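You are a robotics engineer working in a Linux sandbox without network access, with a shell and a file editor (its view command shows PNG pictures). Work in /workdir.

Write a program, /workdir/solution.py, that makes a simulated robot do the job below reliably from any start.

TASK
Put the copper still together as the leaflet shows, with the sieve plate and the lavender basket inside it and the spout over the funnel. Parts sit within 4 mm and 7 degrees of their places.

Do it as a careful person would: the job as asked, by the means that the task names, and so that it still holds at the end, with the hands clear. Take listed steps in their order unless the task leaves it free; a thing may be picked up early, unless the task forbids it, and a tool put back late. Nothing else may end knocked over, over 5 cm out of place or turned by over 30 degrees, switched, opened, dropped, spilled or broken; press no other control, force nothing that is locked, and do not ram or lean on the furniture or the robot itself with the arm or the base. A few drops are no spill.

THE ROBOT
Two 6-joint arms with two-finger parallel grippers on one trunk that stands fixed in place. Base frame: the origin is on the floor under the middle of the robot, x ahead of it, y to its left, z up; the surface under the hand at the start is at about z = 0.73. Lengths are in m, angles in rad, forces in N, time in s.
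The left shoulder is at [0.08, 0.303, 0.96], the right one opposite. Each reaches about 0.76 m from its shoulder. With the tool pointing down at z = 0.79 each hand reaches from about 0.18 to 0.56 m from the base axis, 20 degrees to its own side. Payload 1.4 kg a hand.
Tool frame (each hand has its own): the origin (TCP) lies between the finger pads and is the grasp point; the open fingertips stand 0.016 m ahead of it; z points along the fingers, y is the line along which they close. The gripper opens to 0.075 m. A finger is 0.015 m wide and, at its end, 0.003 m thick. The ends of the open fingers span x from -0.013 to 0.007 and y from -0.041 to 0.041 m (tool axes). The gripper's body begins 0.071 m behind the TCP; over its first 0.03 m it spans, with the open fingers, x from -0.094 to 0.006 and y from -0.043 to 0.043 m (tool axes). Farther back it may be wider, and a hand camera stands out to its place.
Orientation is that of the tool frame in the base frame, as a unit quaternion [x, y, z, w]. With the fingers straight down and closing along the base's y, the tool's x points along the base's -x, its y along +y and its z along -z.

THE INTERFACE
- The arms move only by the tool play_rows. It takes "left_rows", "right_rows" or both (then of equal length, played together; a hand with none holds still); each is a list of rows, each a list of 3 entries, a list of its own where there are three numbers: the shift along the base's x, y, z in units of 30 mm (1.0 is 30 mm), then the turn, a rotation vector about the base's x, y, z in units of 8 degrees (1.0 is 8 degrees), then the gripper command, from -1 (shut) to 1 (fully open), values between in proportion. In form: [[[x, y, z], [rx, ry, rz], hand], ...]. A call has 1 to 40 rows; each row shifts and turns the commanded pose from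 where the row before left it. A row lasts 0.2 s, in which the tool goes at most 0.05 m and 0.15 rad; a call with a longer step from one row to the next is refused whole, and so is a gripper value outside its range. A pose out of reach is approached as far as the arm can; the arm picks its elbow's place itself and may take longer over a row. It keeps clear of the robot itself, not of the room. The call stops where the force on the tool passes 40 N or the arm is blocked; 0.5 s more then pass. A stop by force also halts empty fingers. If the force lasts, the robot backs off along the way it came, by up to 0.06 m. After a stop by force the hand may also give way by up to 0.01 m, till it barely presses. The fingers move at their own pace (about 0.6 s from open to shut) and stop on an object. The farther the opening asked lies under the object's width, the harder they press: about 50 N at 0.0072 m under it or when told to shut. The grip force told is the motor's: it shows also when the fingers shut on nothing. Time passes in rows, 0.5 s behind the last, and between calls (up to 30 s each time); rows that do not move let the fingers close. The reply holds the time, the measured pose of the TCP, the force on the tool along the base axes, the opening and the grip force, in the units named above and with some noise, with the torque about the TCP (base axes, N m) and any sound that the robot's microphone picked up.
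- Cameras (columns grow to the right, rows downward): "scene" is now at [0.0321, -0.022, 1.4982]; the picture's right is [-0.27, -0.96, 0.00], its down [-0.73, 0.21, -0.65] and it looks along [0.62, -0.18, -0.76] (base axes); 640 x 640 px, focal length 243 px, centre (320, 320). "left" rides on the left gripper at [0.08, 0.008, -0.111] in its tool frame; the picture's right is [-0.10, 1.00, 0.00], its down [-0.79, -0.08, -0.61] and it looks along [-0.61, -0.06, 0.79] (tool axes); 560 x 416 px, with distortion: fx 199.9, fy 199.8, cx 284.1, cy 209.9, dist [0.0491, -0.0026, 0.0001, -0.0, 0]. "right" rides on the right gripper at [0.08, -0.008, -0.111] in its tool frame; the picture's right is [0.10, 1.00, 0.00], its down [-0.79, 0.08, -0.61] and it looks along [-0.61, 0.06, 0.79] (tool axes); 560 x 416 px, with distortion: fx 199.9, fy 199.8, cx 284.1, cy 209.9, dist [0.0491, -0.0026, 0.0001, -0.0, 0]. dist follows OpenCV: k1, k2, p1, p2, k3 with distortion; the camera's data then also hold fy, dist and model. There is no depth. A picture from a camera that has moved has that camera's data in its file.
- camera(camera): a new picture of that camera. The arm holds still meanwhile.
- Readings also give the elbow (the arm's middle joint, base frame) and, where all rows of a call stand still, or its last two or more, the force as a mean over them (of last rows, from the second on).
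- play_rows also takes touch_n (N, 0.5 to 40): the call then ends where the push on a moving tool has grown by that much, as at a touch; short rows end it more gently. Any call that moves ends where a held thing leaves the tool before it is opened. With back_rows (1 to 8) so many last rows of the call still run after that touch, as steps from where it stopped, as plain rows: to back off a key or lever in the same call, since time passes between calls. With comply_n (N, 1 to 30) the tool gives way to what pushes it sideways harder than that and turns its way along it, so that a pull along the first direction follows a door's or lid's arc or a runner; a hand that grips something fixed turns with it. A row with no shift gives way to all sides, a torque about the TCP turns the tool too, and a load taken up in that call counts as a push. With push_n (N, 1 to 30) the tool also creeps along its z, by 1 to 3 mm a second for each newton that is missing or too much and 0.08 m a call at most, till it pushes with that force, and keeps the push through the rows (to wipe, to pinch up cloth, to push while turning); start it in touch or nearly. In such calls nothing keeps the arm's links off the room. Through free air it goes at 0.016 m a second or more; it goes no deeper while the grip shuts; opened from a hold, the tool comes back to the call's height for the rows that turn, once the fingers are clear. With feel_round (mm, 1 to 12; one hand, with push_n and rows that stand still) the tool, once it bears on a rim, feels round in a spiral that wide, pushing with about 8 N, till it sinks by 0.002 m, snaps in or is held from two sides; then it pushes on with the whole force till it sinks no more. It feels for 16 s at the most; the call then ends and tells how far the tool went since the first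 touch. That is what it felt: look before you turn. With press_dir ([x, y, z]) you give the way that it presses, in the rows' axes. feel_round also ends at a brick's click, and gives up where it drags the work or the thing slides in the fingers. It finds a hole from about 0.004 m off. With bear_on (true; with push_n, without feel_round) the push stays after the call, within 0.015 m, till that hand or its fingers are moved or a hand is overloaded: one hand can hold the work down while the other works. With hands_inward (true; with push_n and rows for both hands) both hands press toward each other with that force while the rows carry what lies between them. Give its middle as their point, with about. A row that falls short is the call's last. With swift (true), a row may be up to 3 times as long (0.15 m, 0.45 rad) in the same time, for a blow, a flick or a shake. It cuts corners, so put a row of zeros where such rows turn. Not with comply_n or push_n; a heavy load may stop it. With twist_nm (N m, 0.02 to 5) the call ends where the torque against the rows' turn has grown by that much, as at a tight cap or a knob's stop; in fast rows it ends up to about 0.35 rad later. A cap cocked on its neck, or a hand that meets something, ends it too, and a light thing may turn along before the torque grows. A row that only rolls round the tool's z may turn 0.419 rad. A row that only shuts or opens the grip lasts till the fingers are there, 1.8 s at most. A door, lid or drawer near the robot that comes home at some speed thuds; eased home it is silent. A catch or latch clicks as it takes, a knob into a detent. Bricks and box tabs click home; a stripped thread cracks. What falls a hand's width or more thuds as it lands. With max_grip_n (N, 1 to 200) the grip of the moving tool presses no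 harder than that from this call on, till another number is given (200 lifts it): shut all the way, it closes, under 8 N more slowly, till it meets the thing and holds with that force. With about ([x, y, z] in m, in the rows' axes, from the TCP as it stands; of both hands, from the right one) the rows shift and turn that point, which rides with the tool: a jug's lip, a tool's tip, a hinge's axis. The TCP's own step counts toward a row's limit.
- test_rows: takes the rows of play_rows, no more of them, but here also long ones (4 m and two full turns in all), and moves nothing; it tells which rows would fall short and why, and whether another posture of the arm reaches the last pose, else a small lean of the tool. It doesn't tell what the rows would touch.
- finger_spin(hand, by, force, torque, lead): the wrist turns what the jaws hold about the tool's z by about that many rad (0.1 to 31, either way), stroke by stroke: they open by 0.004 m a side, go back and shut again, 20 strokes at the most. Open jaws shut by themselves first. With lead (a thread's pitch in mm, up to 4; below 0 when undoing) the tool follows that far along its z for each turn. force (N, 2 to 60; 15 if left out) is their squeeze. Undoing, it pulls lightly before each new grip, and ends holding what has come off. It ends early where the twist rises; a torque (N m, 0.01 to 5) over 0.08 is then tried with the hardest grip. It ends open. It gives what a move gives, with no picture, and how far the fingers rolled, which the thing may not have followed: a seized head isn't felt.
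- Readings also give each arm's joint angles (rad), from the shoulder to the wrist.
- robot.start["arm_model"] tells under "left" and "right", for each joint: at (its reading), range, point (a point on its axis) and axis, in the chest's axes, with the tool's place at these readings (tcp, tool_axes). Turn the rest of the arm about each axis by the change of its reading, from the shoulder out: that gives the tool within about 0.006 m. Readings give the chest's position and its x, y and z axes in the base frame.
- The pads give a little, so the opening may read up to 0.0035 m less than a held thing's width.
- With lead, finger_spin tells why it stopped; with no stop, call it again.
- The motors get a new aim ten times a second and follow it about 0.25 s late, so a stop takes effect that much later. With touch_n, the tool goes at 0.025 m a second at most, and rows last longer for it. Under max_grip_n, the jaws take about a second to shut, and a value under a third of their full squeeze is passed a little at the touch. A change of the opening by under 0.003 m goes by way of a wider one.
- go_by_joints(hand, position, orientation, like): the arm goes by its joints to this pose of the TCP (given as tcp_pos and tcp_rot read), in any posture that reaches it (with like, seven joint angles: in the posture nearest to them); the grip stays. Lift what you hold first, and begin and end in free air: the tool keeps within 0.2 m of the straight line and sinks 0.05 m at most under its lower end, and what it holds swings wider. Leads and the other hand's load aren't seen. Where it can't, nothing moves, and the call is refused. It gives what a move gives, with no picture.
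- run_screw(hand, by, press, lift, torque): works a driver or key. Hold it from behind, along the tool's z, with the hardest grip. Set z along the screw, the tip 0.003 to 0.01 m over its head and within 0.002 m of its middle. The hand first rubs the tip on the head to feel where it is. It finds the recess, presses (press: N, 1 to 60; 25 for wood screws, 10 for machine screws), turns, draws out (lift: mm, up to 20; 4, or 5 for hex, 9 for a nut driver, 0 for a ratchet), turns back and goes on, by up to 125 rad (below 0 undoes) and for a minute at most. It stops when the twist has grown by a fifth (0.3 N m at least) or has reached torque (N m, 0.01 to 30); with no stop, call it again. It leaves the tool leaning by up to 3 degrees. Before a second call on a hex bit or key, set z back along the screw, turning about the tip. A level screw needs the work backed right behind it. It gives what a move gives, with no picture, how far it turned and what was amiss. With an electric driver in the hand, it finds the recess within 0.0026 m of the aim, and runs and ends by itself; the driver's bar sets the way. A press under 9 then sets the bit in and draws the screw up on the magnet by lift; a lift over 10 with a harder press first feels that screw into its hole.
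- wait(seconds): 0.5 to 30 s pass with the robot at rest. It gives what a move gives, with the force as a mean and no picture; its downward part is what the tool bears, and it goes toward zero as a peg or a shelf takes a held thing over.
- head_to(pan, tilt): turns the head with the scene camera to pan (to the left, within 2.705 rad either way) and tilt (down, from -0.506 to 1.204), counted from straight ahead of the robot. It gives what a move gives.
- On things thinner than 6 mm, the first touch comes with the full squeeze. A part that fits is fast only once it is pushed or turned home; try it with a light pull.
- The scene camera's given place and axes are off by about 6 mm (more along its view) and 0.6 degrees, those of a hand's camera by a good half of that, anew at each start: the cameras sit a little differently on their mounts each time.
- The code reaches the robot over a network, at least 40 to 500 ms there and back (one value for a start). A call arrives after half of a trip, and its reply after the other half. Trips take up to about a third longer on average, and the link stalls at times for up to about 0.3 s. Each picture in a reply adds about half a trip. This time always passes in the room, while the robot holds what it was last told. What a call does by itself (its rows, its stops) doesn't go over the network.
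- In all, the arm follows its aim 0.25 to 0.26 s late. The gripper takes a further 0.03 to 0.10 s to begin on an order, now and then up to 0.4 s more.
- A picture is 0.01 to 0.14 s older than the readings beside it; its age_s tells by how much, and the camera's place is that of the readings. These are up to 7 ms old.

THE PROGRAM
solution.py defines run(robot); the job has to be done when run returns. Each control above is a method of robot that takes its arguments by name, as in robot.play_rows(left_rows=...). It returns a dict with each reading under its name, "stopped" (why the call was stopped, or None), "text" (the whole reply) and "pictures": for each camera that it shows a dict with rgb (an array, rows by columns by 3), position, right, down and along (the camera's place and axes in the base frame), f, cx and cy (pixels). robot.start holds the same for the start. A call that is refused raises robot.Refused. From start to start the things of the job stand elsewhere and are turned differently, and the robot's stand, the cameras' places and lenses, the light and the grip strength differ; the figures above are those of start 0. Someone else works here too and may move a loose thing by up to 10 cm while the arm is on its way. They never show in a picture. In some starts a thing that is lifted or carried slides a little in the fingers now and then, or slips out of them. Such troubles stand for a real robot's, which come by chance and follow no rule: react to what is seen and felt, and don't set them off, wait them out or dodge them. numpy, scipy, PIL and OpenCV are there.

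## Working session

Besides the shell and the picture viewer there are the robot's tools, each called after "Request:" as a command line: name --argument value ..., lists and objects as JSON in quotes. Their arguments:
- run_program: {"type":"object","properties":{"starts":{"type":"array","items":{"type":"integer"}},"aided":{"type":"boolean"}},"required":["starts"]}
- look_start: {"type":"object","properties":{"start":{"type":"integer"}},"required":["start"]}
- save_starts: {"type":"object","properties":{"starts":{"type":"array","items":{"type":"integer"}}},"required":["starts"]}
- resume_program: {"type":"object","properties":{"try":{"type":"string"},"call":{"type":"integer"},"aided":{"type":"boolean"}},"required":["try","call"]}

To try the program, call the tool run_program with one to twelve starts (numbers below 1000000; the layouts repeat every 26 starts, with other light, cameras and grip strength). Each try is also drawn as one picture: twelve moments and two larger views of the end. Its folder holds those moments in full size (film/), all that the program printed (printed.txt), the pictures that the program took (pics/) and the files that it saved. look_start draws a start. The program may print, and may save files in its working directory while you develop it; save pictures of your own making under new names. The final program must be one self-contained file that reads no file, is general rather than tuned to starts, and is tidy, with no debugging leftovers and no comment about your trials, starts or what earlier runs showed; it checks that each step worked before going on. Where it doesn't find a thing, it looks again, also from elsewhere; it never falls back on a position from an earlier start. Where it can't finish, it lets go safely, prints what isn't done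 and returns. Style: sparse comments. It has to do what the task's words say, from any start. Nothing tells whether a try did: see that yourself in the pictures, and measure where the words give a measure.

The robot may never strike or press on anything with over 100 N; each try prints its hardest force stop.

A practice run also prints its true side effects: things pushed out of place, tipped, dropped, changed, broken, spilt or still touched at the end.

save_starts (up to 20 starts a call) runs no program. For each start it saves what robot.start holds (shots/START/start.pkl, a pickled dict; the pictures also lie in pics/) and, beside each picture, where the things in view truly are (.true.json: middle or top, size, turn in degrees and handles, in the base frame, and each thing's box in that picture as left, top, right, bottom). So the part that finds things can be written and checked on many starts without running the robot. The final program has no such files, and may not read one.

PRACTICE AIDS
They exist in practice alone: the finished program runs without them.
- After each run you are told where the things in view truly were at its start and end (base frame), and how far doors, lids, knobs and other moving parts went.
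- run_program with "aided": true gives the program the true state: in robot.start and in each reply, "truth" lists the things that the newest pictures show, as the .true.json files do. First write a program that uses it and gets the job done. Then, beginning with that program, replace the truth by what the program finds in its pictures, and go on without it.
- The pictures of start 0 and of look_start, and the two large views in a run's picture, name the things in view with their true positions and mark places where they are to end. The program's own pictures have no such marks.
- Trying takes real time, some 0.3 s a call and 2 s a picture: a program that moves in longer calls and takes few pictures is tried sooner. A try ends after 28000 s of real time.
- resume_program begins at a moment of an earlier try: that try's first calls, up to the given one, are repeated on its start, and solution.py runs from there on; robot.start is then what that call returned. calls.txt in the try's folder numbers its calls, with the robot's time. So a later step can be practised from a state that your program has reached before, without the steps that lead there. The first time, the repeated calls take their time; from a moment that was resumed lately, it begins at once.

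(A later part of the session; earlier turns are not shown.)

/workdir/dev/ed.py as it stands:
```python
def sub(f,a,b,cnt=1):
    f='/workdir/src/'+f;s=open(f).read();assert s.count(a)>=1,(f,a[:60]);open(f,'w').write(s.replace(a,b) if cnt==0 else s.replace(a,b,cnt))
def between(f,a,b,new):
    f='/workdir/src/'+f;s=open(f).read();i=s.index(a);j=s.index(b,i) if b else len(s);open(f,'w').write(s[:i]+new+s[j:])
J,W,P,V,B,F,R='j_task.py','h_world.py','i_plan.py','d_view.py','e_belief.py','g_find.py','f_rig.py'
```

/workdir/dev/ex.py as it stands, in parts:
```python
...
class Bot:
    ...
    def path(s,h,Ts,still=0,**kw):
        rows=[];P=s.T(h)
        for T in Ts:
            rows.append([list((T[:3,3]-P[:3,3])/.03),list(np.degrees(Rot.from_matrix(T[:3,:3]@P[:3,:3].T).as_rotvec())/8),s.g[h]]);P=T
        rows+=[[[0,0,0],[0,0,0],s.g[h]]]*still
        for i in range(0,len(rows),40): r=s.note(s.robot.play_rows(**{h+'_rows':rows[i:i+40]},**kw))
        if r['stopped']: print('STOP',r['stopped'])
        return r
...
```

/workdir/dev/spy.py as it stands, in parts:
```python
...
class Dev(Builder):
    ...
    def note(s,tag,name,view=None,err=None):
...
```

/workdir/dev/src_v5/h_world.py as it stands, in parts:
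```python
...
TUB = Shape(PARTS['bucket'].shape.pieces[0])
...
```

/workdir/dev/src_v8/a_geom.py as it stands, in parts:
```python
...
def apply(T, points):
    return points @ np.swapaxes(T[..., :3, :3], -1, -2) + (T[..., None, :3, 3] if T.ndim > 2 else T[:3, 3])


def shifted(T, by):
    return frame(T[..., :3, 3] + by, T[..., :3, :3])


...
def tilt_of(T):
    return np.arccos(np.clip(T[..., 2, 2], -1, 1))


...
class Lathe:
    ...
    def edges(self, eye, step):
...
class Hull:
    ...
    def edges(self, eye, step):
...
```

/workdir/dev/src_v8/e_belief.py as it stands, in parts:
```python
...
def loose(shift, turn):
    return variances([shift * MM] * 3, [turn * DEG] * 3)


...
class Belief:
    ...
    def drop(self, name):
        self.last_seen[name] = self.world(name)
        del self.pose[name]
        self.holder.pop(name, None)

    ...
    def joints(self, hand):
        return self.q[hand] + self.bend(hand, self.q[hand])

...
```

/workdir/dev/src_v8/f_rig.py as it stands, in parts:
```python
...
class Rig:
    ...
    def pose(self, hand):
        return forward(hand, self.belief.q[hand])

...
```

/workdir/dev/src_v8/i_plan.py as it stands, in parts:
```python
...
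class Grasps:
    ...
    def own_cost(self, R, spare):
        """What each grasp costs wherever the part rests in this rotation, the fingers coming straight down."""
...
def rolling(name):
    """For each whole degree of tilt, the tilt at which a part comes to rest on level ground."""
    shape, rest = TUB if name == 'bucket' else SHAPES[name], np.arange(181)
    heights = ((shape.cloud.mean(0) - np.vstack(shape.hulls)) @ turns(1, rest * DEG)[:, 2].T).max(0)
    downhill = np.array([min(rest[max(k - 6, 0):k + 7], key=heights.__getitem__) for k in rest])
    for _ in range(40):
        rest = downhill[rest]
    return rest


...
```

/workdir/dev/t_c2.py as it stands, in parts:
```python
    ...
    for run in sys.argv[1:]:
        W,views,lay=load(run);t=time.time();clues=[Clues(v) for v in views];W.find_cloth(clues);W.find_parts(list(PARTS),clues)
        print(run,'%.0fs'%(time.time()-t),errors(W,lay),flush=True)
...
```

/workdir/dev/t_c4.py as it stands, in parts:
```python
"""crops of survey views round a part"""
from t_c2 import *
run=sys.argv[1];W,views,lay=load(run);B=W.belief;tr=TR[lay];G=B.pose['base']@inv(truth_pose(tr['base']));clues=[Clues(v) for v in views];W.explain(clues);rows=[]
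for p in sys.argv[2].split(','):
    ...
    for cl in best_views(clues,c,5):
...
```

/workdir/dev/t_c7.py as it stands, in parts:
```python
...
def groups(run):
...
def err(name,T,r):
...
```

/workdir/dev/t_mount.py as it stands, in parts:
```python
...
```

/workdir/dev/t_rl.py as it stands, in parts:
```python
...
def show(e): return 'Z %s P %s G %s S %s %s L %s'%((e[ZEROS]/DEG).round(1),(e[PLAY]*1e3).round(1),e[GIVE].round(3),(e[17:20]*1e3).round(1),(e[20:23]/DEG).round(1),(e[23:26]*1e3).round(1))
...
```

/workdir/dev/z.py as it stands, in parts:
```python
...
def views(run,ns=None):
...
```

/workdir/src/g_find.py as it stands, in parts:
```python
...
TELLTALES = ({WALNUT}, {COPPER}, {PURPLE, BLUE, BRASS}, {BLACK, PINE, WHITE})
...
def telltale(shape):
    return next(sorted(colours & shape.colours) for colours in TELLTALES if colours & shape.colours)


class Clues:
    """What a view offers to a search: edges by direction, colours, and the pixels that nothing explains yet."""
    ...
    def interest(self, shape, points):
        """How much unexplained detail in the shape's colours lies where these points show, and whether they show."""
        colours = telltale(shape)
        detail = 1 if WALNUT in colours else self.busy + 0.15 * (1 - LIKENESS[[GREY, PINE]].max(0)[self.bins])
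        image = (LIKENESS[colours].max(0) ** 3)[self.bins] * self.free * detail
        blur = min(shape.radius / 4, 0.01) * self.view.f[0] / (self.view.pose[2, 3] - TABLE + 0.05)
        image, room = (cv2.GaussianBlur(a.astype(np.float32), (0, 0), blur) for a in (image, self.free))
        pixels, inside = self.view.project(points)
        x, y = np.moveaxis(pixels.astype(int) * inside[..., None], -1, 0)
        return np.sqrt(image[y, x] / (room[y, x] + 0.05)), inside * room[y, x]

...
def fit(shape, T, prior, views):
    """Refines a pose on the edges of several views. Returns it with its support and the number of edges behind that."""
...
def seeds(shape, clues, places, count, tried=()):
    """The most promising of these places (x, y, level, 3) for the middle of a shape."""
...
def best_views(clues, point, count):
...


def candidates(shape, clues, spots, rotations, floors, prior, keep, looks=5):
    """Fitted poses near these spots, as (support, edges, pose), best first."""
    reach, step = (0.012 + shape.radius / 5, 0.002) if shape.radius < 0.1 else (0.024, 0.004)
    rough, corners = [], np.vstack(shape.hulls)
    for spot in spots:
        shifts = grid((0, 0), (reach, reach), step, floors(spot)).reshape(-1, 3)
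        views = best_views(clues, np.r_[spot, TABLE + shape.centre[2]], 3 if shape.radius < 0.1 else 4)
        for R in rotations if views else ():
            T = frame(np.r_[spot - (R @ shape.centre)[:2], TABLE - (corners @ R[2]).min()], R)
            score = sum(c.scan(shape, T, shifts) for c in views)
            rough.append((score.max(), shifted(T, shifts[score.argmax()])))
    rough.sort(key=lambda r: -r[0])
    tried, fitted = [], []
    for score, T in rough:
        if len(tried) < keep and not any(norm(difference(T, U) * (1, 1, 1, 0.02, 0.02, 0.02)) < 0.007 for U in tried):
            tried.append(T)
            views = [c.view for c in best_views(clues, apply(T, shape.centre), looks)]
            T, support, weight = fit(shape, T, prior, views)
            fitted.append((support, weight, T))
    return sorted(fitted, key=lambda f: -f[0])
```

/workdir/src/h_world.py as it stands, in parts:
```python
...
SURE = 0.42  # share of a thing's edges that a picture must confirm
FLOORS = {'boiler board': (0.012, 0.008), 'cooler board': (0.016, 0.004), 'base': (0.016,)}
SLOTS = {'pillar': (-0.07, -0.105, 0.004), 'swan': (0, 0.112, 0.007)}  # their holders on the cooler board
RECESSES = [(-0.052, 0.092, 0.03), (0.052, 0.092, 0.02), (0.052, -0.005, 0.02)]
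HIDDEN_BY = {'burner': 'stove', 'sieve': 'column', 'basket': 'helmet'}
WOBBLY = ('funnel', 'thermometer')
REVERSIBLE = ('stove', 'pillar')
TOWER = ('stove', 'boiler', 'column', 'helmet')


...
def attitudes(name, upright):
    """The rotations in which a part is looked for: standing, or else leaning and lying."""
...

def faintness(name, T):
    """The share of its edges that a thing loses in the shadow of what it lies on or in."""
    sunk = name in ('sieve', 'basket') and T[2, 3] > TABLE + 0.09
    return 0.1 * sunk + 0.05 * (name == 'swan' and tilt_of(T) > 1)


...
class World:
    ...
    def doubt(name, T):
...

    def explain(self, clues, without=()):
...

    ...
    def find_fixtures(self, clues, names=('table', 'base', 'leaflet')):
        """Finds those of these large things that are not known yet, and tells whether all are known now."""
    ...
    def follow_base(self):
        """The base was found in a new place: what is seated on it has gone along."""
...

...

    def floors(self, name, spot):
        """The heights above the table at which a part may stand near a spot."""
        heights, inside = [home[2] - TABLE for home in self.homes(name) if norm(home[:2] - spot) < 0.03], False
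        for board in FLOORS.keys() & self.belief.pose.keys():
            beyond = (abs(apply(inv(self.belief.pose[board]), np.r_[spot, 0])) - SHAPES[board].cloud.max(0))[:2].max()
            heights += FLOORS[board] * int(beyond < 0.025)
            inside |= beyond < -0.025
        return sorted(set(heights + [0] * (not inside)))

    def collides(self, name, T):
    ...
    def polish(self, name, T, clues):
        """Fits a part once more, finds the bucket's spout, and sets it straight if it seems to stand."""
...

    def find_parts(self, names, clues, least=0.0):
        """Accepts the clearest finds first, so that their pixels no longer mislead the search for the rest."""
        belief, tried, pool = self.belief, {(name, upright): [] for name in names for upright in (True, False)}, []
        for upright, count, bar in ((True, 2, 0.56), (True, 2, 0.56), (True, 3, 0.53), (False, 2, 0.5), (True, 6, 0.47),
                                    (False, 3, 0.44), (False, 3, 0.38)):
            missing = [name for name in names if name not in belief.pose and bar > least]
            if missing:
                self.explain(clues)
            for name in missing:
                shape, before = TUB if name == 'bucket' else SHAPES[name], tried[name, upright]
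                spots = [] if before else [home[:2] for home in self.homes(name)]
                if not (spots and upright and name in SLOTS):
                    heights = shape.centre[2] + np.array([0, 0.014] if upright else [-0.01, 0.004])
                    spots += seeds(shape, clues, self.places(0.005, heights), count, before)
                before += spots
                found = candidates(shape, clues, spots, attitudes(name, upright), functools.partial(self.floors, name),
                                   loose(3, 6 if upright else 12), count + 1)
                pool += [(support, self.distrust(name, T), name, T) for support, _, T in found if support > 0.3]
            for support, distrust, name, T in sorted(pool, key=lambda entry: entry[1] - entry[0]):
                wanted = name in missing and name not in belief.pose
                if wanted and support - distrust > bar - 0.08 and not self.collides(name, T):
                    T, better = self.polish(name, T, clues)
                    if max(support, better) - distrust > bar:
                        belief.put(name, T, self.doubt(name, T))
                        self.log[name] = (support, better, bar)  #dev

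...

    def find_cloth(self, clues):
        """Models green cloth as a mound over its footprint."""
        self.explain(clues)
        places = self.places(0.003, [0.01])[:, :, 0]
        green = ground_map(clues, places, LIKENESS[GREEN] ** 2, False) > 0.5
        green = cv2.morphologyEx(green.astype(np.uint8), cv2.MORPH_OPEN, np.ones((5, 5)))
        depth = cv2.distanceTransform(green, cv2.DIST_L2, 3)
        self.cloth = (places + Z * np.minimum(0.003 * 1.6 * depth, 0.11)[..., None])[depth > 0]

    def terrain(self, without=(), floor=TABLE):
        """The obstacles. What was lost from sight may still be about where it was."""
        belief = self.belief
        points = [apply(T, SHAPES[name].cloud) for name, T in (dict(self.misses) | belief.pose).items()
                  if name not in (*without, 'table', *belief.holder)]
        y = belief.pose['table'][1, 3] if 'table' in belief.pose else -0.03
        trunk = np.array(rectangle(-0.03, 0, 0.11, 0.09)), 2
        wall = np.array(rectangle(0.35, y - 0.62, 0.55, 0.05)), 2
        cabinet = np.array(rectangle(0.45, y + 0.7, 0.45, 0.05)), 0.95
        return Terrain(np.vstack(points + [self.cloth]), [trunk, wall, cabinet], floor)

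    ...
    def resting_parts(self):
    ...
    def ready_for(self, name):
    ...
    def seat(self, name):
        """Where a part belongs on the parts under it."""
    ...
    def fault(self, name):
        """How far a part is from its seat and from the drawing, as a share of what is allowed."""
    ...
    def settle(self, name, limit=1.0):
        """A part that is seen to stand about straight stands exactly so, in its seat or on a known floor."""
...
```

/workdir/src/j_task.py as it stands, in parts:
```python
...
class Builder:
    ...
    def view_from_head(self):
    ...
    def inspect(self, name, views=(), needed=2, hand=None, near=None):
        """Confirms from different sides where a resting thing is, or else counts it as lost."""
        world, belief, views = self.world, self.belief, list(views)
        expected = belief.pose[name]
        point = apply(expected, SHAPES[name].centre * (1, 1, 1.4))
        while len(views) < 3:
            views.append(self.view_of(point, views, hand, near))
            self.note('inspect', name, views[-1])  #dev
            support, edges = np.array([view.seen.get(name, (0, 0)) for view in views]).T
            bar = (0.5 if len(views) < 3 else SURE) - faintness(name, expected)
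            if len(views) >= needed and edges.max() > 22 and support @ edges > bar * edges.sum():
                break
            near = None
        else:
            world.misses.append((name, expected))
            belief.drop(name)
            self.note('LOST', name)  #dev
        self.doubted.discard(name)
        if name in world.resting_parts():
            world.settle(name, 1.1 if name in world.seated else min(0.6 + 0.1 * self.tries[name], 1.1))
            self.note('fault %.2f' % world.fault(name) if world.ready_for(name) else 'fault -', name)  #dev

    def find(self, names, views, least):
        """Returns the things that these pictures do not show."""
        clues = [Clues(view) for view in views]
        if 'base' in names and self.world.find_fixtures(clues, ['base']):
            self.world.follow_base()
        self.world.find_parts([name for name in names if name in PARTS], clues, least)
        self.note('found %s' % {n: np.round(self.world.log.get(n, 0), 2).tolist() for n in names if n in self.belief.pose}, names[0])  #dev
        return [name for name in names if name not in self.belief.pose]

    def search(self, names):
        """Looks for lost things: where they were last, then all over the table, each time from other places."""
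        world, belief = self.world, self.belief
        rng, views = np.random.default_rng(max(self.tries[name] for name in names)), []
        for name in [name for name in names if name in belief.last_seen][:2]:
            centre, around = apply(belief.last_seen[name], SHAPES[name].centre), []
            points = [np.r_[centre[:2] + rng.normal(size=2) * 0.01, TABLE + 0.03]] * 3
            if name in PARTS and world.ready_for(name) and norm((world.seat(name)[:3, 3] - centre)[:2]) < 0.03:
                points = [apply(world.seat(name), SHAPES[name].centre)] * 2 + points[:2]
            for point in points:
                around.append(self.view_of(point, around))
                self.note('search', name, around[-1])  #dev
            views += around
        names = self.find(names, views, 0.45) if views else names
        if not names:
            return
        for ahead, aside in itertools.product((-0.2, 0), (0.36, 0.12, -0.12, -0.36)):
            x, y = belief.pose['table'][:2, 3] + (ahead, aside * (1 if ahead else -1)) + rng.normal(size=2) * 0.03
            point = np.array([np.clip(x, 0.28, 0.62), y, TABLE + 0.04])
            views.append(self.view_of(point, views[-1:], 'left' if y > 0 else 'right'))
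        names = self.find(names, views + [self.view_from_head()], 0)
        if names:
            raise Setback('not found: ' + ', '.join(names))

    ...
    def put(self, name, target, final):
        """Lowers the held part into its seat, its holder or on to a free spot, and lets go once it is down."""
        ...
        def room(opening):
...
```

View /workdir/pics/a.png

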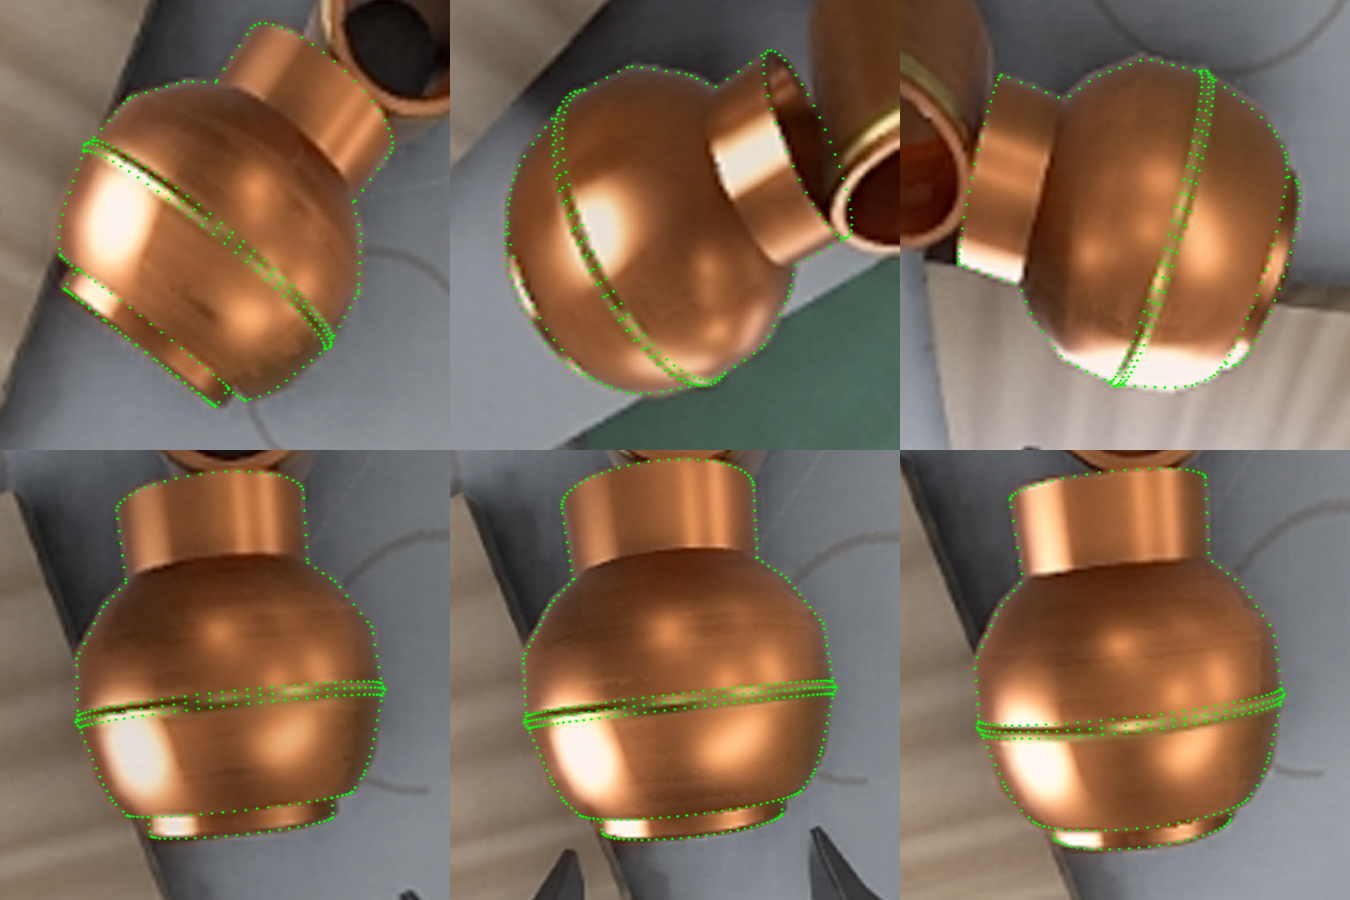

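```bash
cd /workdir/dev; python - <<'E'
from ed import *
sub(F,"    return next(sorted(colours & shape.colours) for colours in TELLTALES if colours & shape.colours)","    return next(tuple(colours & shape.colours) for colours in TELLTALES if colours & shape.colours)")
sub(F,"        colours = telltale(shape)\n","        colours = list(telltale(shape))\n")
sub(F,"""        views = best_views(clues, np.r_[spot, TABLE + shape.centre[2]], 3 if shape.radius < 0.1 else 4)
""","""        views = best_views(clues, np.r_[spot, TABLE + shifts[-1, 2] + shape.centre[2]], 3 if shape.radius < 0.1 else 4)
""")
between(W,"    def floors(self","        for board in FLOORS.keys()",'''    def floors(self, name, spot):
        """The heights above the table at which a part may stand near a spot."""
        homes, inside = [home[2] - TABLE for home in self.homes(name) if norm(home[:2] - spot) < 0.03], False
        heights = [home + perched for home in homes for perched in (0, PERCHED)]
''')
sub(W,"HIDDEN_BY = ","PERCHED = 8 * MM  # how much higher a part may sit on the rim of its seat\nHIDDEN_BY = ")
between(W,"    def find_parts(self","    def find_cloth",'''    def guesses(self, name, clues, spots, rotations, keep):
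        prior = loose(3, 6 if tilt_of(rotations[-1]) == 0 else 12)
        return candidates(body(name), clues, spots, rotations, functools.partial(self.floors, name), prior, keep)

    def find_parts(self, names, clues, least=0.0):
        """Accepts the clearest finds first, so that their pixels no longer mislead the search for the rest."""
        belief, tried, pool = self.belief, collections.defaultdict(list), []
        for upright, count, bar in ROUNDS:
            missing, leads = [name for name in names if name not in belief.pose and bar > least], []
            if missing:
                self.explain(clues)
            for name in missing:
                places = self.places(0.005, body(name).centre[2] + np.array([0, 0.014] if upright else [-0.01, 0.004]))
                leads += [(name, spot) for spot in seeds(body(name), clues, places, count, tried[name, upright])]
            for name in missing:
                before = tried[name, upright]
                spots = [] if before else [home[:2] for home in self.homes(name)]
                for finder, spot in [] if spots and upright and name in SLOTS else leads:
                    if alike(name, finder) and all(norm(spot - old) > 0.008 for old in before + spots):
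                        spots.append(spot)
                before += spots
                found = self.guesses(name, clues, spots, attitudes(name, upright), len(spots) + 3)
                pool += [(support, self.distrust(name, T), name, T) for support, _, T in found if support > 0.3]
            for support, distrust, name, T in sorted(pool, key=lambda entry: entry[1] - entry[0]):
                wanted = name in missing and name not in belief.pose
                if wanted and support - distrust > bar - 0.08 and not self.collides(name, T):
                    T, better = self.polish(name, T, clues)
                    if max(support, better) - distrust > bar:
                        belief.put(name, T, self.doubt(name, T))
                        self.log[name] = (support, better, bar)  #dev

    def contest(self, names, clues):
        """A missing part may have been taken for another: seeks all of its colour anew, if that finds more of them."""
        belief, before = self.belief, copy.deepcopy(vars(self.belief))
        rivals = [n for n in self.resting_parts() if n not in self.seated and any(alike(n, name) for name in names)]
        for name in rivals:
            belief.drop(name)
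        self.find_parts(names + rivals, clues)
        if len(belief.pose) <= len(before['pose']):
            vars(belief).update(before)

    def reconsider(self, name, views):
        """Tries a part in all its attitudes on close pictures. Tells whether another one fits clearly better."""
        T, clues = self.belief.pose[name], [Clues(view) for view in views]
        self.explain(clues, [name])
        bar = max(fit(body(name), T, loose(3, 12), views)[1] + 0.04, SURE)
        rotations = [*attitudes(name, True), *attitudes(name, False)]
        for support, _, U in self.guesses(name, clues, [apply(T, body(name).centre)[:2]], rotations, 10):
            if support > bar and not self.collides(name, U):
                U = self.polish(name, U, clues)[0]
                self.belief.put(name, U, self.doubt(name, U))
                return True
        return False

    def distrust(self, name, T):
        """Grows each time that a closer look did not show the part at this place, the more so in this attitude."""
        misses = [U for n, U in self.misses if n == name and norm(apply(T - U, SHAPES[n].centre)) < 0.015]
        return sum(0.05 if T[:3, 2] @ U[:3, 2] > 0.9 else 0.03 for U in misses) - faintness(name, T)

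''')
sub(W,"def faintness(name, T):",'''def body(name):
    """The shape by which a part is first looked for."""
    return TUB if name == 'bucket' else SHAPES[name]


def alike(a, b):
    return telltale(SHAPES[a]) == telltale(SHAPES[b])


def faintness(name, T):''')
sub(W,"TOWER = (","""# The rounds of a search: for standing parts or for the others, at how many new spots, and the support needed.
ROUNDS = [(True, 2, 0.56), (True, 2, 0.56), (True, 3, 0.53), (False, 2, 0.5), (True, 6, 0.47), (False, 3, 0.44),
          (False, 3, 0.38)]
TOWER = (""")
s=open('/workdir/src/'+W).read()
a="TOWER = ('stove', 'boiler', 'column', 'helmet')\n"
s=s.replace(a,'').replace("# The rounds of a search",a+"# The rounds of a search");open('/workdir/src/'+W,'w').write(s)
sub(P,"    shape, rest = TUB if name == 'bucket' else SHAPES[name], np.arange(181)","    shape, rest = body(name), np.arange(181)")
sub(W,'''        """The obstacles. What was lost from sight may still be about where it was."""
        belief = self.belief
        points = [apply(T, SHAPES[name].cloud) for name, T in (dict(self.misses) | belief.pose).items()
                  if name not in (*without, 'table', *belief.holder)]
''','''        """The obstacles. What was lost from sight may still be about where it was, or sit askew on its seat."""
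        belief = self.belief
        things = [*(dict(self.misses) | belief.pose).items()]
        things += [(name, shifted(self.seat(name), 2 * PERCHED * Z)) for name in PARTS
                   if name in belief.last_seen and name not in belief.pose and self.ready_for(name)]
        points = [apply(T, SHAPES[name].cloud) for name, T in things if name not in (*without, 'table', *belief.holder)]
''')
sub(J,'''            if len(views) >= needed and edges.max() > 22 and support @ edges > bar * edges.sum():
                break
''','''            if len(views) >= needed and edges.max() > 22 and support @ edges > bar * edges.sum():
                break
''')
sub(J,'''        self.doubted.discard(name)
        if name in world.resting_parts():
            world.settle(name, 1.1 if name in world.seated else min(0.6 + 0.1 * self.tries[name], 1.1))
            self.note('fault %.2f' % world.fault(name) if world.ready_for(name) else 'fault -', name)  #dev
''','''        self.doubted.discard(name)
        if name in world.resting_parts():
            world.settle(name, 1.1 if name in world.seated else min(0.6 + 0.1 * self.tries[name], 1.1))
            self.note('fault %.2f' % world.fault(name) if world.ready_for(name) else 'fault -', name)  #dev
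            plain = tilt_of(belief.pose[name]) < 12 * DEG and support @ edges > 0.56 * edges.sum()
            if not plain and name not in world.seated and len(views) > 1 and world.reconsider(name, views):
                self.doubted.add(name)
                self.note('RIVAL found', name)  #dev
''')
between(J,"    def find(self, names, views, least)","    def search(self",'''    def find(self, names, views, thorough):
        """Returns the things that these pictures do not show."""
        world, known, clues = self.world, self.belief.pose, [Clues(view) for view in views]
        if 'base' in names and world.find_fixtures(clues, ['base']):
            world.follow_base()
        world.find_parts([name for name in names if name in PARTS], clues, 0 if thorough else 0.45)
        if thorough and PARTS.keys() - known.keys():
            world.contest([name for name in PARTS if name not in known], clues)
        self.note('found %s' % {n: np.round(self.world.log.get(n, 0), 2).tolist() for n in names if n in self.belief.pose}, names[0])  #dev
        return [name for name in names if name not in self.belief.pose]

''')
sub(J,"self.find(names, views, 0.45)","self.find(names, views, False)")
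sub(J,"views + [self.view_from_head()], 0)","views + [self.view_from_head()], True)")
E
grep -n "floors(" ../src/*.py | grep -v "def "; sed -n 1,22p ../src/h_world.py
export OMP_NUM_THREADS=1 OPENBLAS_NUM_THREADS=1
sed -i 's/clues=\[Clues(v) for v in views\];W.find_cloth(clues);W.find_parts/clues=[Clues(v) for v in views];(W.refit_fixtures(clues) if "start60" in run else 0);W.find_cloth(clues);W.find_parts/' t_c2.py
L=$(ls /tmp/sv | sed 's/.pkl//'); A=$(echo "$L" | head -22); B=$(echo "$L" | tail -22)
(python t_c2.py $A > /tmp/c2a.txt 2>&1 &  python t_c2.py $B > /tmp/c2b.txt 2>&1; wait); cat /tmp/c2a.txt /tmp/c2b.txt
```

```text
../src/g_find.py:139:        shifts = grid((0, 0), (reach, reach), step, floors(spot)).reshape(-1, 3)
../src/h_world.py:264:                     for U in lying for floor in self.floors('swan', apply(U, shape.centre)[:2])]
../src/h_world.py:477:            z = min(holders or TABLE + np.array(self.floors(name, T[:2, 3])), key=lambda z: abs(z - T[2, 3]))


# ---------------------------------------------------------------- the world as believed

DEBUG = False  #dev
BOARDS = ('boiler board', 'cooler board')
SURE = 0.42  # share of a thing's edges that a picture must confirm
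FLOORS = {'boiler board': (0.012, 0.008), 'cooler board': (0.016, 0.004), 'base': (0.016,)}
SLOTS = {'pillar': (-0.07, -0.105, 0.004), 'swan': (0, 0.112, 0.007)}  # their holders on the cooler board
RECESSES = [(-0.052, 0.092, 0.03), (0.052, 0.092, 0.02), (0.052, -0.005, 0.02)]
PERCHED = 8 * MM  # how much higher a part may sit on the rim of its seat
HIDDEN_BY = {'burner': 'stove', 'sieve': 'column', 'basket': 'helmet'}
WOBBLY = ('funnel', 'thermometer')
REVERSIBLE = ('stove', 'pillar')
TOWER = ('stove', 'boiler', 'column', 'helmet')
# The rounds of a search: for standing parts or for the others, at how many new spots, and the support needed.
ROUNDS = [(True, 2, 0.56), (True, 2, 0.56), (True, 3, 0.53), (False, 2, 0.5), (True, 6, 0.47), (False, 3, 0.44),
          (False, 3, 0.38)]


@functools.cache
def attitudes(name, upright):
Still running in the background as job /tmp/bash_jobs.1000/79c068e82c21 (pid 13879).
```

```bash
cat /tmp/c2a.txt /tmp/c2b.txt
```

```text
019_start0 21s 
019_start1 22s 
019_start12 35s  | burner e16 t173/0 y-0 s0.56 0.57 | sieve e2 t0/0 y0 s0.52 0.61
019_start13 29s 
019_start14 29s 
019_start3 32s  | coil e45 t122/22 y-0 s0.49 0.52
019_start8 35s  | thermometer e2 t0/0 y0 s0.65 0.65
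019_start9 26s 
022_start11 22s 
022_start15 28s 
022_start17 26s 
024_start10 23s 
024_start16 20s 
024_start19 36s  | burner e5 t96/90 y0 s0.46 0.46 | bucket e9 t26/0 y23 s0.67 0.54
024_start20 21s 
024_start21 21s 
024_start22 25s 
024_start23 25s  | pillar e1 t0/0 y8 s0.57 0.54
025_start2 53s  | bucket e3 t0/0 y-1 s0.58 0.64 | sieve e2 t0/0 y-0 s0.64 0.63
025_start24 34s  | thermometer e2 t0/0 y-0 s0.56 0.56
025_start25 37s  | burner e11 t176/0 y0 s0.51 0.54 | sieve e3 t0/0 y0 s0.65 0.64
025_start4 24s 
025_start5 22s 
025_start6 23s 
026_start7 20s 
027_start28 33s  | bucket e3 t0/0 y0 s0.67 0.65
027_start29 36s  | coil e15 t11/22 y-0 s0.54 0.56
027_start33 40s  | coil e4 t0/0 y0 s0.66 0.65
027_start34 74s  | burner e15 t170/0 y0 s0.56 0.55 | bucket e3 t0/0 y1 s0.66 0.66 | boiler e2 t0/0 y0 s0.49 0.49 | column e3 t0/0 y-0 s0.57 0.56
027_start36 22s 
027_start43 27s 
027_start45 26s 
029_start59 18s 
029_start60 25s  | burner e12 t154/0 y-0 s0.49 0.53 | bucket e13 t179/0 y-62 s0.63 0.42 | sieve e2 t6/0 y-0 s0.55 0.55 | thermometer e6 t0/0 y0 s0.54 0.56
029_start61 33s  | sieve e1 t42/43 y0 s0.66 0.64
029_start62 26s 
029_start63 37s  | flask e3 t6/0 y-0 s0.61 0.63 | funnel T0 MISSING
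029_start64 26s 
029_start65 39s  | column e1 t0/0 y-0 s0.53 0.54
029_start66 29s 
029_start67 40s  | bucket e15 t179/0 y122 s0.64 0.40
029_start68 26s  | thermometer e2 t0/0 y0 s0.49 0.49
029_start69 22s 
029_start70 24s  | burner e13 t169/17 y-0 s0.60 0.59 | bucket e29 t154/27 y0 s0.64 0.43
```

```bash
cd /workdir/dev; python - <<'E'
from ed import *
sub(W,"if max(support, better) - distrust > bar:","if np.clip(support, better, better + 0.1) - distrust > bar:")
between(W,"    def distrust(","    def find_cloth",'''    def distrust(self, name, T):
        """Grows each time that a closer look did not show the part so. Few things come to rest upside down."""
        misses = [U for n, U in self.misses if n == name and norm(apply(T - U, SHAPES[n].centre)) < 0.015]
        distrust = sum(0.05 if T[:3, 2] @ U[:3, 2] > 0.9 else 0.03 for U in misses)
        return distrust + 0.07 * (tilt_of(T) > 145 * DEG and name not in REVERSIBLE) - faintness(name, T)

''')
E
export OMP_NUM_THREADS=1 OPENBLAS_NUM_THREADS=1
(python t_c2.py 019_start12 019_start3 024_start19 025_start25 027_start29 027_start34 > /tmp/c2a.txt 2>&1 &  python t_c2.py 029_start60 029_start63 029_start67 029_start70 027_start33 025_start2 > /tmp/c2b.txt 2>&1; wait); cat /tmp/c2a.txt /tmp/c2b.txt; python t_c4.py 019_start3 coil; cp ../pics/a.png /tmp/1.png;  python t_c4.py 029_start63 funnel; cp ../pics/a.png /tmp/2.png; python t_c4.py 027_start34 burner; python -c "
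import cv2,numpy as np
cv2.imwrite('/workdir/pics/a.png',np.vstack([cv2.imread(f) for f in ('/tmp/1.png','/tmp/2.png','/workdir/pics/a.png')]))"
```

```text
019_start12 36s  | sieve e2 t0/0 y0 s0.52 0.61
019_start3 30s  | coil e45 t122/22 y-0 s0.49 0.52
024_start19 37s  | burner e5 t96/90 y0 s0.46 0.46 | bucket e9 t26/0 y23 s0.67 0.54
025_start25 35s  | sieve e3 t0/0 y0 s0.65 0.64
027_start29 35s  | coil e15 t11/22 y-0 s0.54 0.56
027_start34 70s  | burner e17 t160/0 y0 s0.46 0.55 | bucket e3 t0/0 y1 s0.66 0.66 | boiler e2 t0/0 y0 s0.49 0.49 | column e3 t0/0 y-0 s0.57 0.56
029_start60 25s  | burner e12 t154/0 y-0 s0.49 0.53 | sieve e2 t6/0 y-0 s0.55 0.55 | thermometer e7 t0/0 y0 s0.56 0.56
029_start63 37s  | flask e3 t6/0 y-0 s0.61 0.63 | funnel T0 MISSING
029_start67 41s 
029_start70 26s 
027_start33 40s  | coil e4 t0/0 y0 s0.66 0.65
025_start2 54s  | bucket e3 t0/0 y-1 s0.58 0.64 | sieve e2 t0/0 y-0 s0.64 0.63
```

View /workdir/pics/a.png

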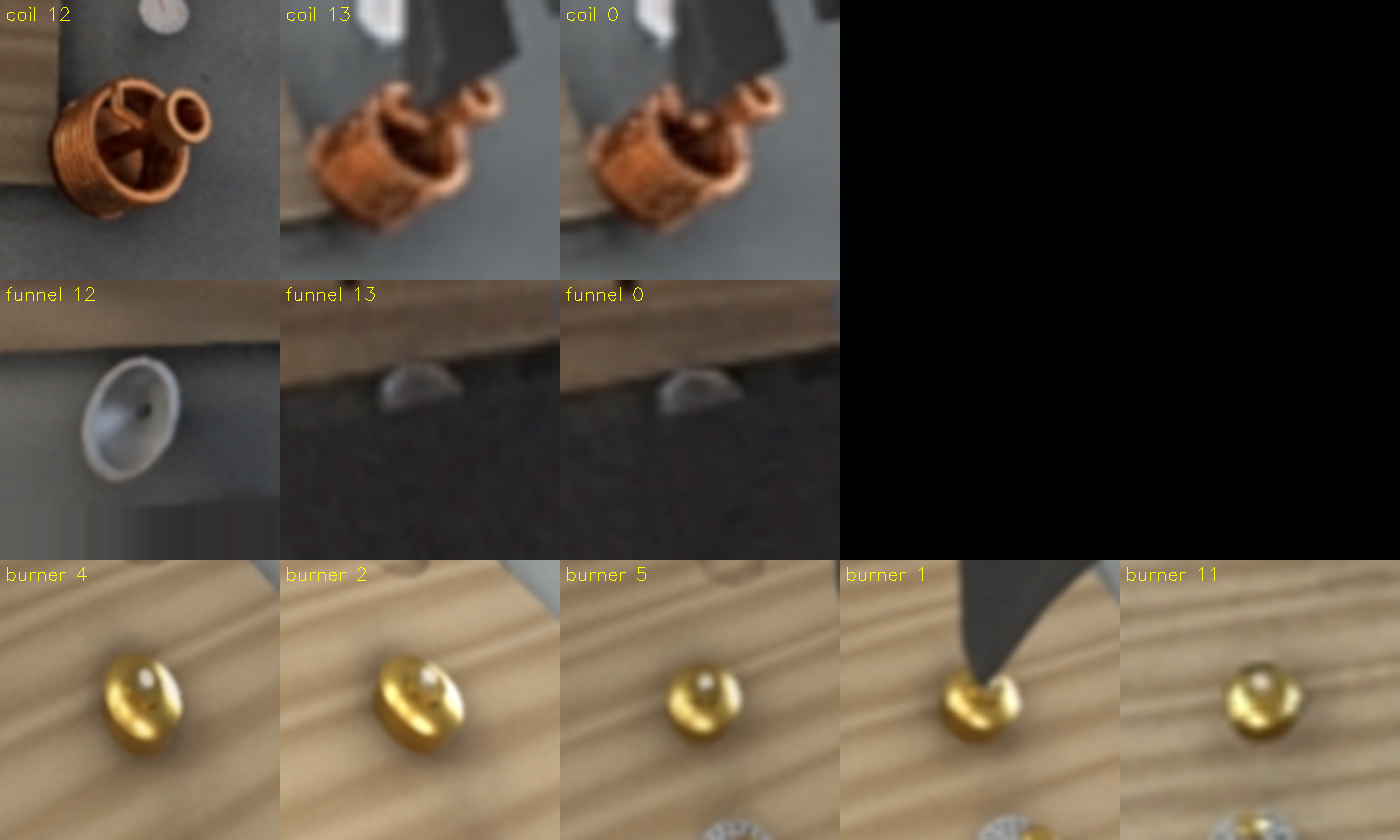

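```bash
cd /workdir/dev; cat > t_c8.py <<'E'
from t_c7 import *
for run in sys.argv[1:]:
    cnt=0
    for g in groups(run):
        r=g[-1][0];name=r['name'];T=r['things'][name]
        if len(g)<2: continue
        s,e=np.array([x['seen'].get(name,(0,0)) for x,_ in g]).T
        if tilt_of(T)<12*DEG and s@e>.56*e.sum() or s@e<.35*e.sum(): continue
        if name=='swan' and tilt_of(T)>1: continue
        W=world(r)
        if 'base' not in W.belief.pose: continue
        W.seated={n for n in list(PARTS)[:list(PARTS).index(name)]};cnt+=1
        if W.reconsider(name,[v for _,v in g]): print(run,r['n'],name,'%.2f'%(s@e/e.sum()),err(name,T,r),'->',err(name,W.belief.pose[name],r),flush=True)
    print(run,cnt,end='; ',flush=True)
E
export OMP_NUM_THREADS=1 OPENBLAS_NUM_THREADS=1
L=$(ls ../runs/*/rec.pkl | cut -d/ -f3 | grep -E "^02[4-9]"); A=$(echo "$L" | awk 'NR%2'); B=$(echo "$L" | awk 'NR%2==0')
(timeout 560 python t_c8.py $A > /tmp/c2a.txt 2>&1 &  timeout 560 python t_c8.py $B > /tmp/c2b.txt 2>&1; wait); cat /tmp/c2a.txt /tmp/c2b.txt | cut -c1-400
```

```text
024_start10 4; 024_start18 6; 024_start20 2; 024_start22 7; 025_start2 6; 025_start25 9; 025_start5 10; 026_start10 2; 026_start6 5; 027_start28 3; 027_start33 0; 027_start36 1; 027_start43 5; 029_start59 11; 029_start61 110 burner 0.66 e7 t134/131 -> e1 t134/131
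029_start61 125 burner 0.67 e8 t135/131 -> e1 t134/131
029_start61 143 burner 0.61 e7 t140/131 -> e1 t134/131
029_start61 161 burner 0.53 e9 t146/131 -> e1 t131/131
029_start61 165 burner 0.50 e8 t145/131 -> e1 t128/131
029_start61 181 burner 0.56 e9 t149/131 -> e1 t129/131
029_start61 214 burner 0.56 e4 t136/180 -> e0 t179/180
029_start61 14; 029_start63 4; 029_start65 12; 029_start67 6; 029_start69 6; 024_start16 1; 024_start19 7; 024_start21 1; 024_start23 5; 025_start24 9; 025_start4 4; 025_start6 3; 026_start2 4; 026_start7 6; 027_start29 181 burner 0.39 e7 t20/90 -> e1 t91/90
027_start29 10; 027_start34 2; 027_start41 6; 027_start45 7; 029_start60 2; 029_start62 2; 029_start64 407 boiler 0.51 e17 t85/94 -> e2 t94/94
029_start64 425 boiler 0.50 e17 t85/94 -> e2 t94/94
029_start64 429 boiler 0.51 e17 t84/94 -> e2 t94/94
029_start64 451 boiler 0.51 e16 t85/94 -> e2 t94/94
029_start64 455 boiler 0.49 e16 t85/94 -> e2 t94/94
029_start64 473 boiler 0.51 e16 t86/93 -> e2 t94/93
029_start64 477 boiler 0.51 e17 t85/93 -> e2 t93/93
029_start64 494 boiler 0.53 e17 t83/93 -> e2 t94/93
029_start64 513 boiler 0.54 e17 t83/93 -> e2 t94/93
029_start64 533 boiler 0.51 e16 t85/93 -> e1 t94/93
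029_start64 537 boiler 0.49 e16 t86/93 -> e2 t94/93
029_start64 555 boiler 0.50 e16 t86/93 -> e1 t94/93
029_start64 559 boiler 0.52 e17 t85/93 -> e1 t94/93
029_start64 576 boiler 0.52 e17 t83/93 -> e1 t94/93
029_start64 580 boiler 0.49 e16 t85/93 -> e1 t93/93
029_start64 597 boiler 0.53 e17 t83/93 -> e1 t94/93
029_start64 616 boiler 0.51 e16 t85/93 -> e1 t94/93
029_start64 620 boiler 0.50 e16 t85/93 -> e1 t94/93
029_start64 21; 029_start66 6; 029_start68 1; 029_start70 5; 
```

```bash
cd /workdir/dev; awk '$1>=465 && $1<=505' ../runs/029_start59/notes.txt | cut -c1-150; cat > /tmp/t.py <<'E'
import sys;sys.path.insert(0,'/workdir/dev')
from t_c7 import *
g=list(views('029_start59',[499]));r=g[0][0];name='column';W=world(r);T=W.belief.pose[name];print(T)
W.seated=set(list(PARTS)[:list(PARTS).index(name)])
for n in W.belief.pose: print(n,W.belief.pose[n][:3,3].round(3),end='; ')
terrain=W.terrain([name]);arm=W.arm('left')
for mk in (False,True):
    G=grasps_of(name,mk);own=G.own_cost(T[:3,:3],TIGHT);row,col=np.nonzero(np.isfinite(own));tools=T@G.poses[row,col]
    q,m=arm.joints(np.array([tools,shifted(tools,.03*Z)]));m=m.min(0);room=G.room(terrain,'left',tools,row,[0,TIGHT]);lean=180-tilt_of(tools)/DEG
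    print('\n',mk,len(row),'reach',(m>.035).sum(),'room',(room>-.0012).sum())
    for k in np.argsort(-np.where(room>-.0012,m,-9))[:5]: print('  room ok: m %.3f lean %.0f y %.2f'%(m[k],lean[k],tools[k,2,1]),q[0,k].round(2))
    for k in np.argsort(-np.where(m>.035,room,-9))[:5]: print('  reach ok: room %.4f lean %.0f y %.2f m %.3f'%(room[k],lean[k],tools[k,2,1],m[k]))
E
python /tmp/t.py;  python z.py 029_start59 column 110 497 499
```

```text
467 column   search    F-0 -1 -0 w30 | boil 0.63/227
469 column   search    F-0 2 0 w30 | boil 0.64/213
471 column   search    F-0 0 -0 w30 | boil 0.61/182
473 column   search    F0 -0 0 w30 | boil 0.67/182
473 column   found {} 
493 column   found {'column': [0.54, 0.53, 0.5]}
493 base     SETBACK no way to take the column
495 column   inspect   F-0 0 0 w30 | colu 0.59/150 | abs t90 b-t 1.6 0.0 -1.3 t89.7
497 column   inspect   F0 -1 -0 w30 | colu 0.60/153 | abs t90 b-t 1.1 0.2 -1.0 t90.0
497 column   fault 107.89
497 base     SETBACK no way to take the column
499 column   inspect   F0 0 0 w30 | colu 0.60/152 | abs t90 b-t 1.5 0.3 -1.2 t90.0
501 column   inspect   F-2 -0 -0 w30 | colu 0.60/151 boil 0.35/8 | abs t90 b-t 0.8 0.1 -0.9 t90.2
501 column   fault 107.81
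501 base     SETBACK no way to take the column
503 column   inspect   F0 -0 0 w30 | colu 0.61/150 boil 0.48/15 | abs t90 b-t 0.7 0.0 -1.3 t89.7
505 column   inspect   F2 -0 -0 w30 | colu 0.59/152 | abs t90 b-t 0.6 0.1 -1.1 t89.5
505 column   fault 107.81
505 base     SETBACK no way to take the column
[[-0.0039  0.0882  0.9961  0.7036]
 [-0.0373  0.9954 -0.0883  0.2186]
 [-0.9993 -0.0375 -0.0006  0.7499]
 [ 0.      0.      0.      1.    ]]
table [ 0.618 -0.122  0.731]; base [ 0.533 -0.16   0.729]; leaflet [ 0.79  -0.256  0.731]; boiler board [0.479 0.155 0.73 ]; cooler board [ 0.479 -0.437  0.729]; swan [ 0.591 -0.434  0.736]; flask [ 0.545 -0.257  0.74 ]; basket [0.383 0.204 0.742]; pillar [ 0.537 -0.195  0.735]; thermometer [ 0.646 -0.263  0.729]; helmet [0.565 0.094 0.738]; stove [ 0.525 -0.076  0.746]; boiler [ 0.525 -0.076  0.788]; coil [ 0.538 -0.193  0.815]; sieve [ 0.526 -0.076  0.842]; bucket [ 0.538 -0.195  0.802]; burner [ 0.524 -0.077  0.746]; funnel [ 0.546 -0.257  0.776]; column [0.704 0.219 0.75 ]; 
 False 751 reach 0 room 431
  room ok: m -0.200 lean 16 y 0.22 [-0.18  1.52  0.24  1.24  0.23  0.06]
  room ok: m -0.200 lean 20 y -0.29 [-0.05  1.53  0.24  1.22 -0.3   0.01]
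  room ok: m -0.200 lean 20 y -0.04 [-0.12  1.52  0.24  1.05 -0.03  0.04]
  room ok: m -0.200 lean 24 y 0.22 [-0.19  1.52  0.24  1.06  0.24  0.02]
  room ok: m -0.200 lean 26 y -0.29 [-0.04  1.53  0.24  1.04 -0.3   0.06]
  reach ok: room -0.0109 lean 40 y 0.04 m -1.027
  reach ok: room 0.0038 lean 30 y 0.04 m -1.032
  reach ok: room -0.0047 lean 32 y -0.22 m -1.054
  reach ok: room 0.0032 lean 20 y 0.04 m -1.038
  reach ok: room -0.0018 lean 24 y -0.22 m -1.065

 True 1572 reach 0 room 970
  room ok: m 0.007 lean 40 y -0.04 [-0.12  1.34  0.69  0.43 -0.01  0.05]
  room ok: m -0.003 lean 40 y -0.04 [-0.12  1.35  0.67  0.44 -0.01  0.05]
  room ok: m -0.024 lean 42 y 0.22 [-0.2   1.38  0.63  0.46  0.24 -0.06]
  room ok: m -0.072 lean 43 y -0.29 [-0.05  1.43  0.53  0.48 -0.26  0.16]
  room ok: m -0.089 lean 43 y -0.29 [-0.05  1.45  0.5   0.5  -0.26  0.16]
  reach ok: room -0.0109 lean 40 y 0.04 m -1.027
  reach ok: room 0.0038 lean 30 y 0.04 m -1.032
  reach ok: room -0.0047 lean 32 y -0.22 m -1.054
  reach ok: room 0.0032 lean 20 y 0.04 m -1.038
  reach ok: room -0.0018 lean 24 y -0.22 m -1.065
```

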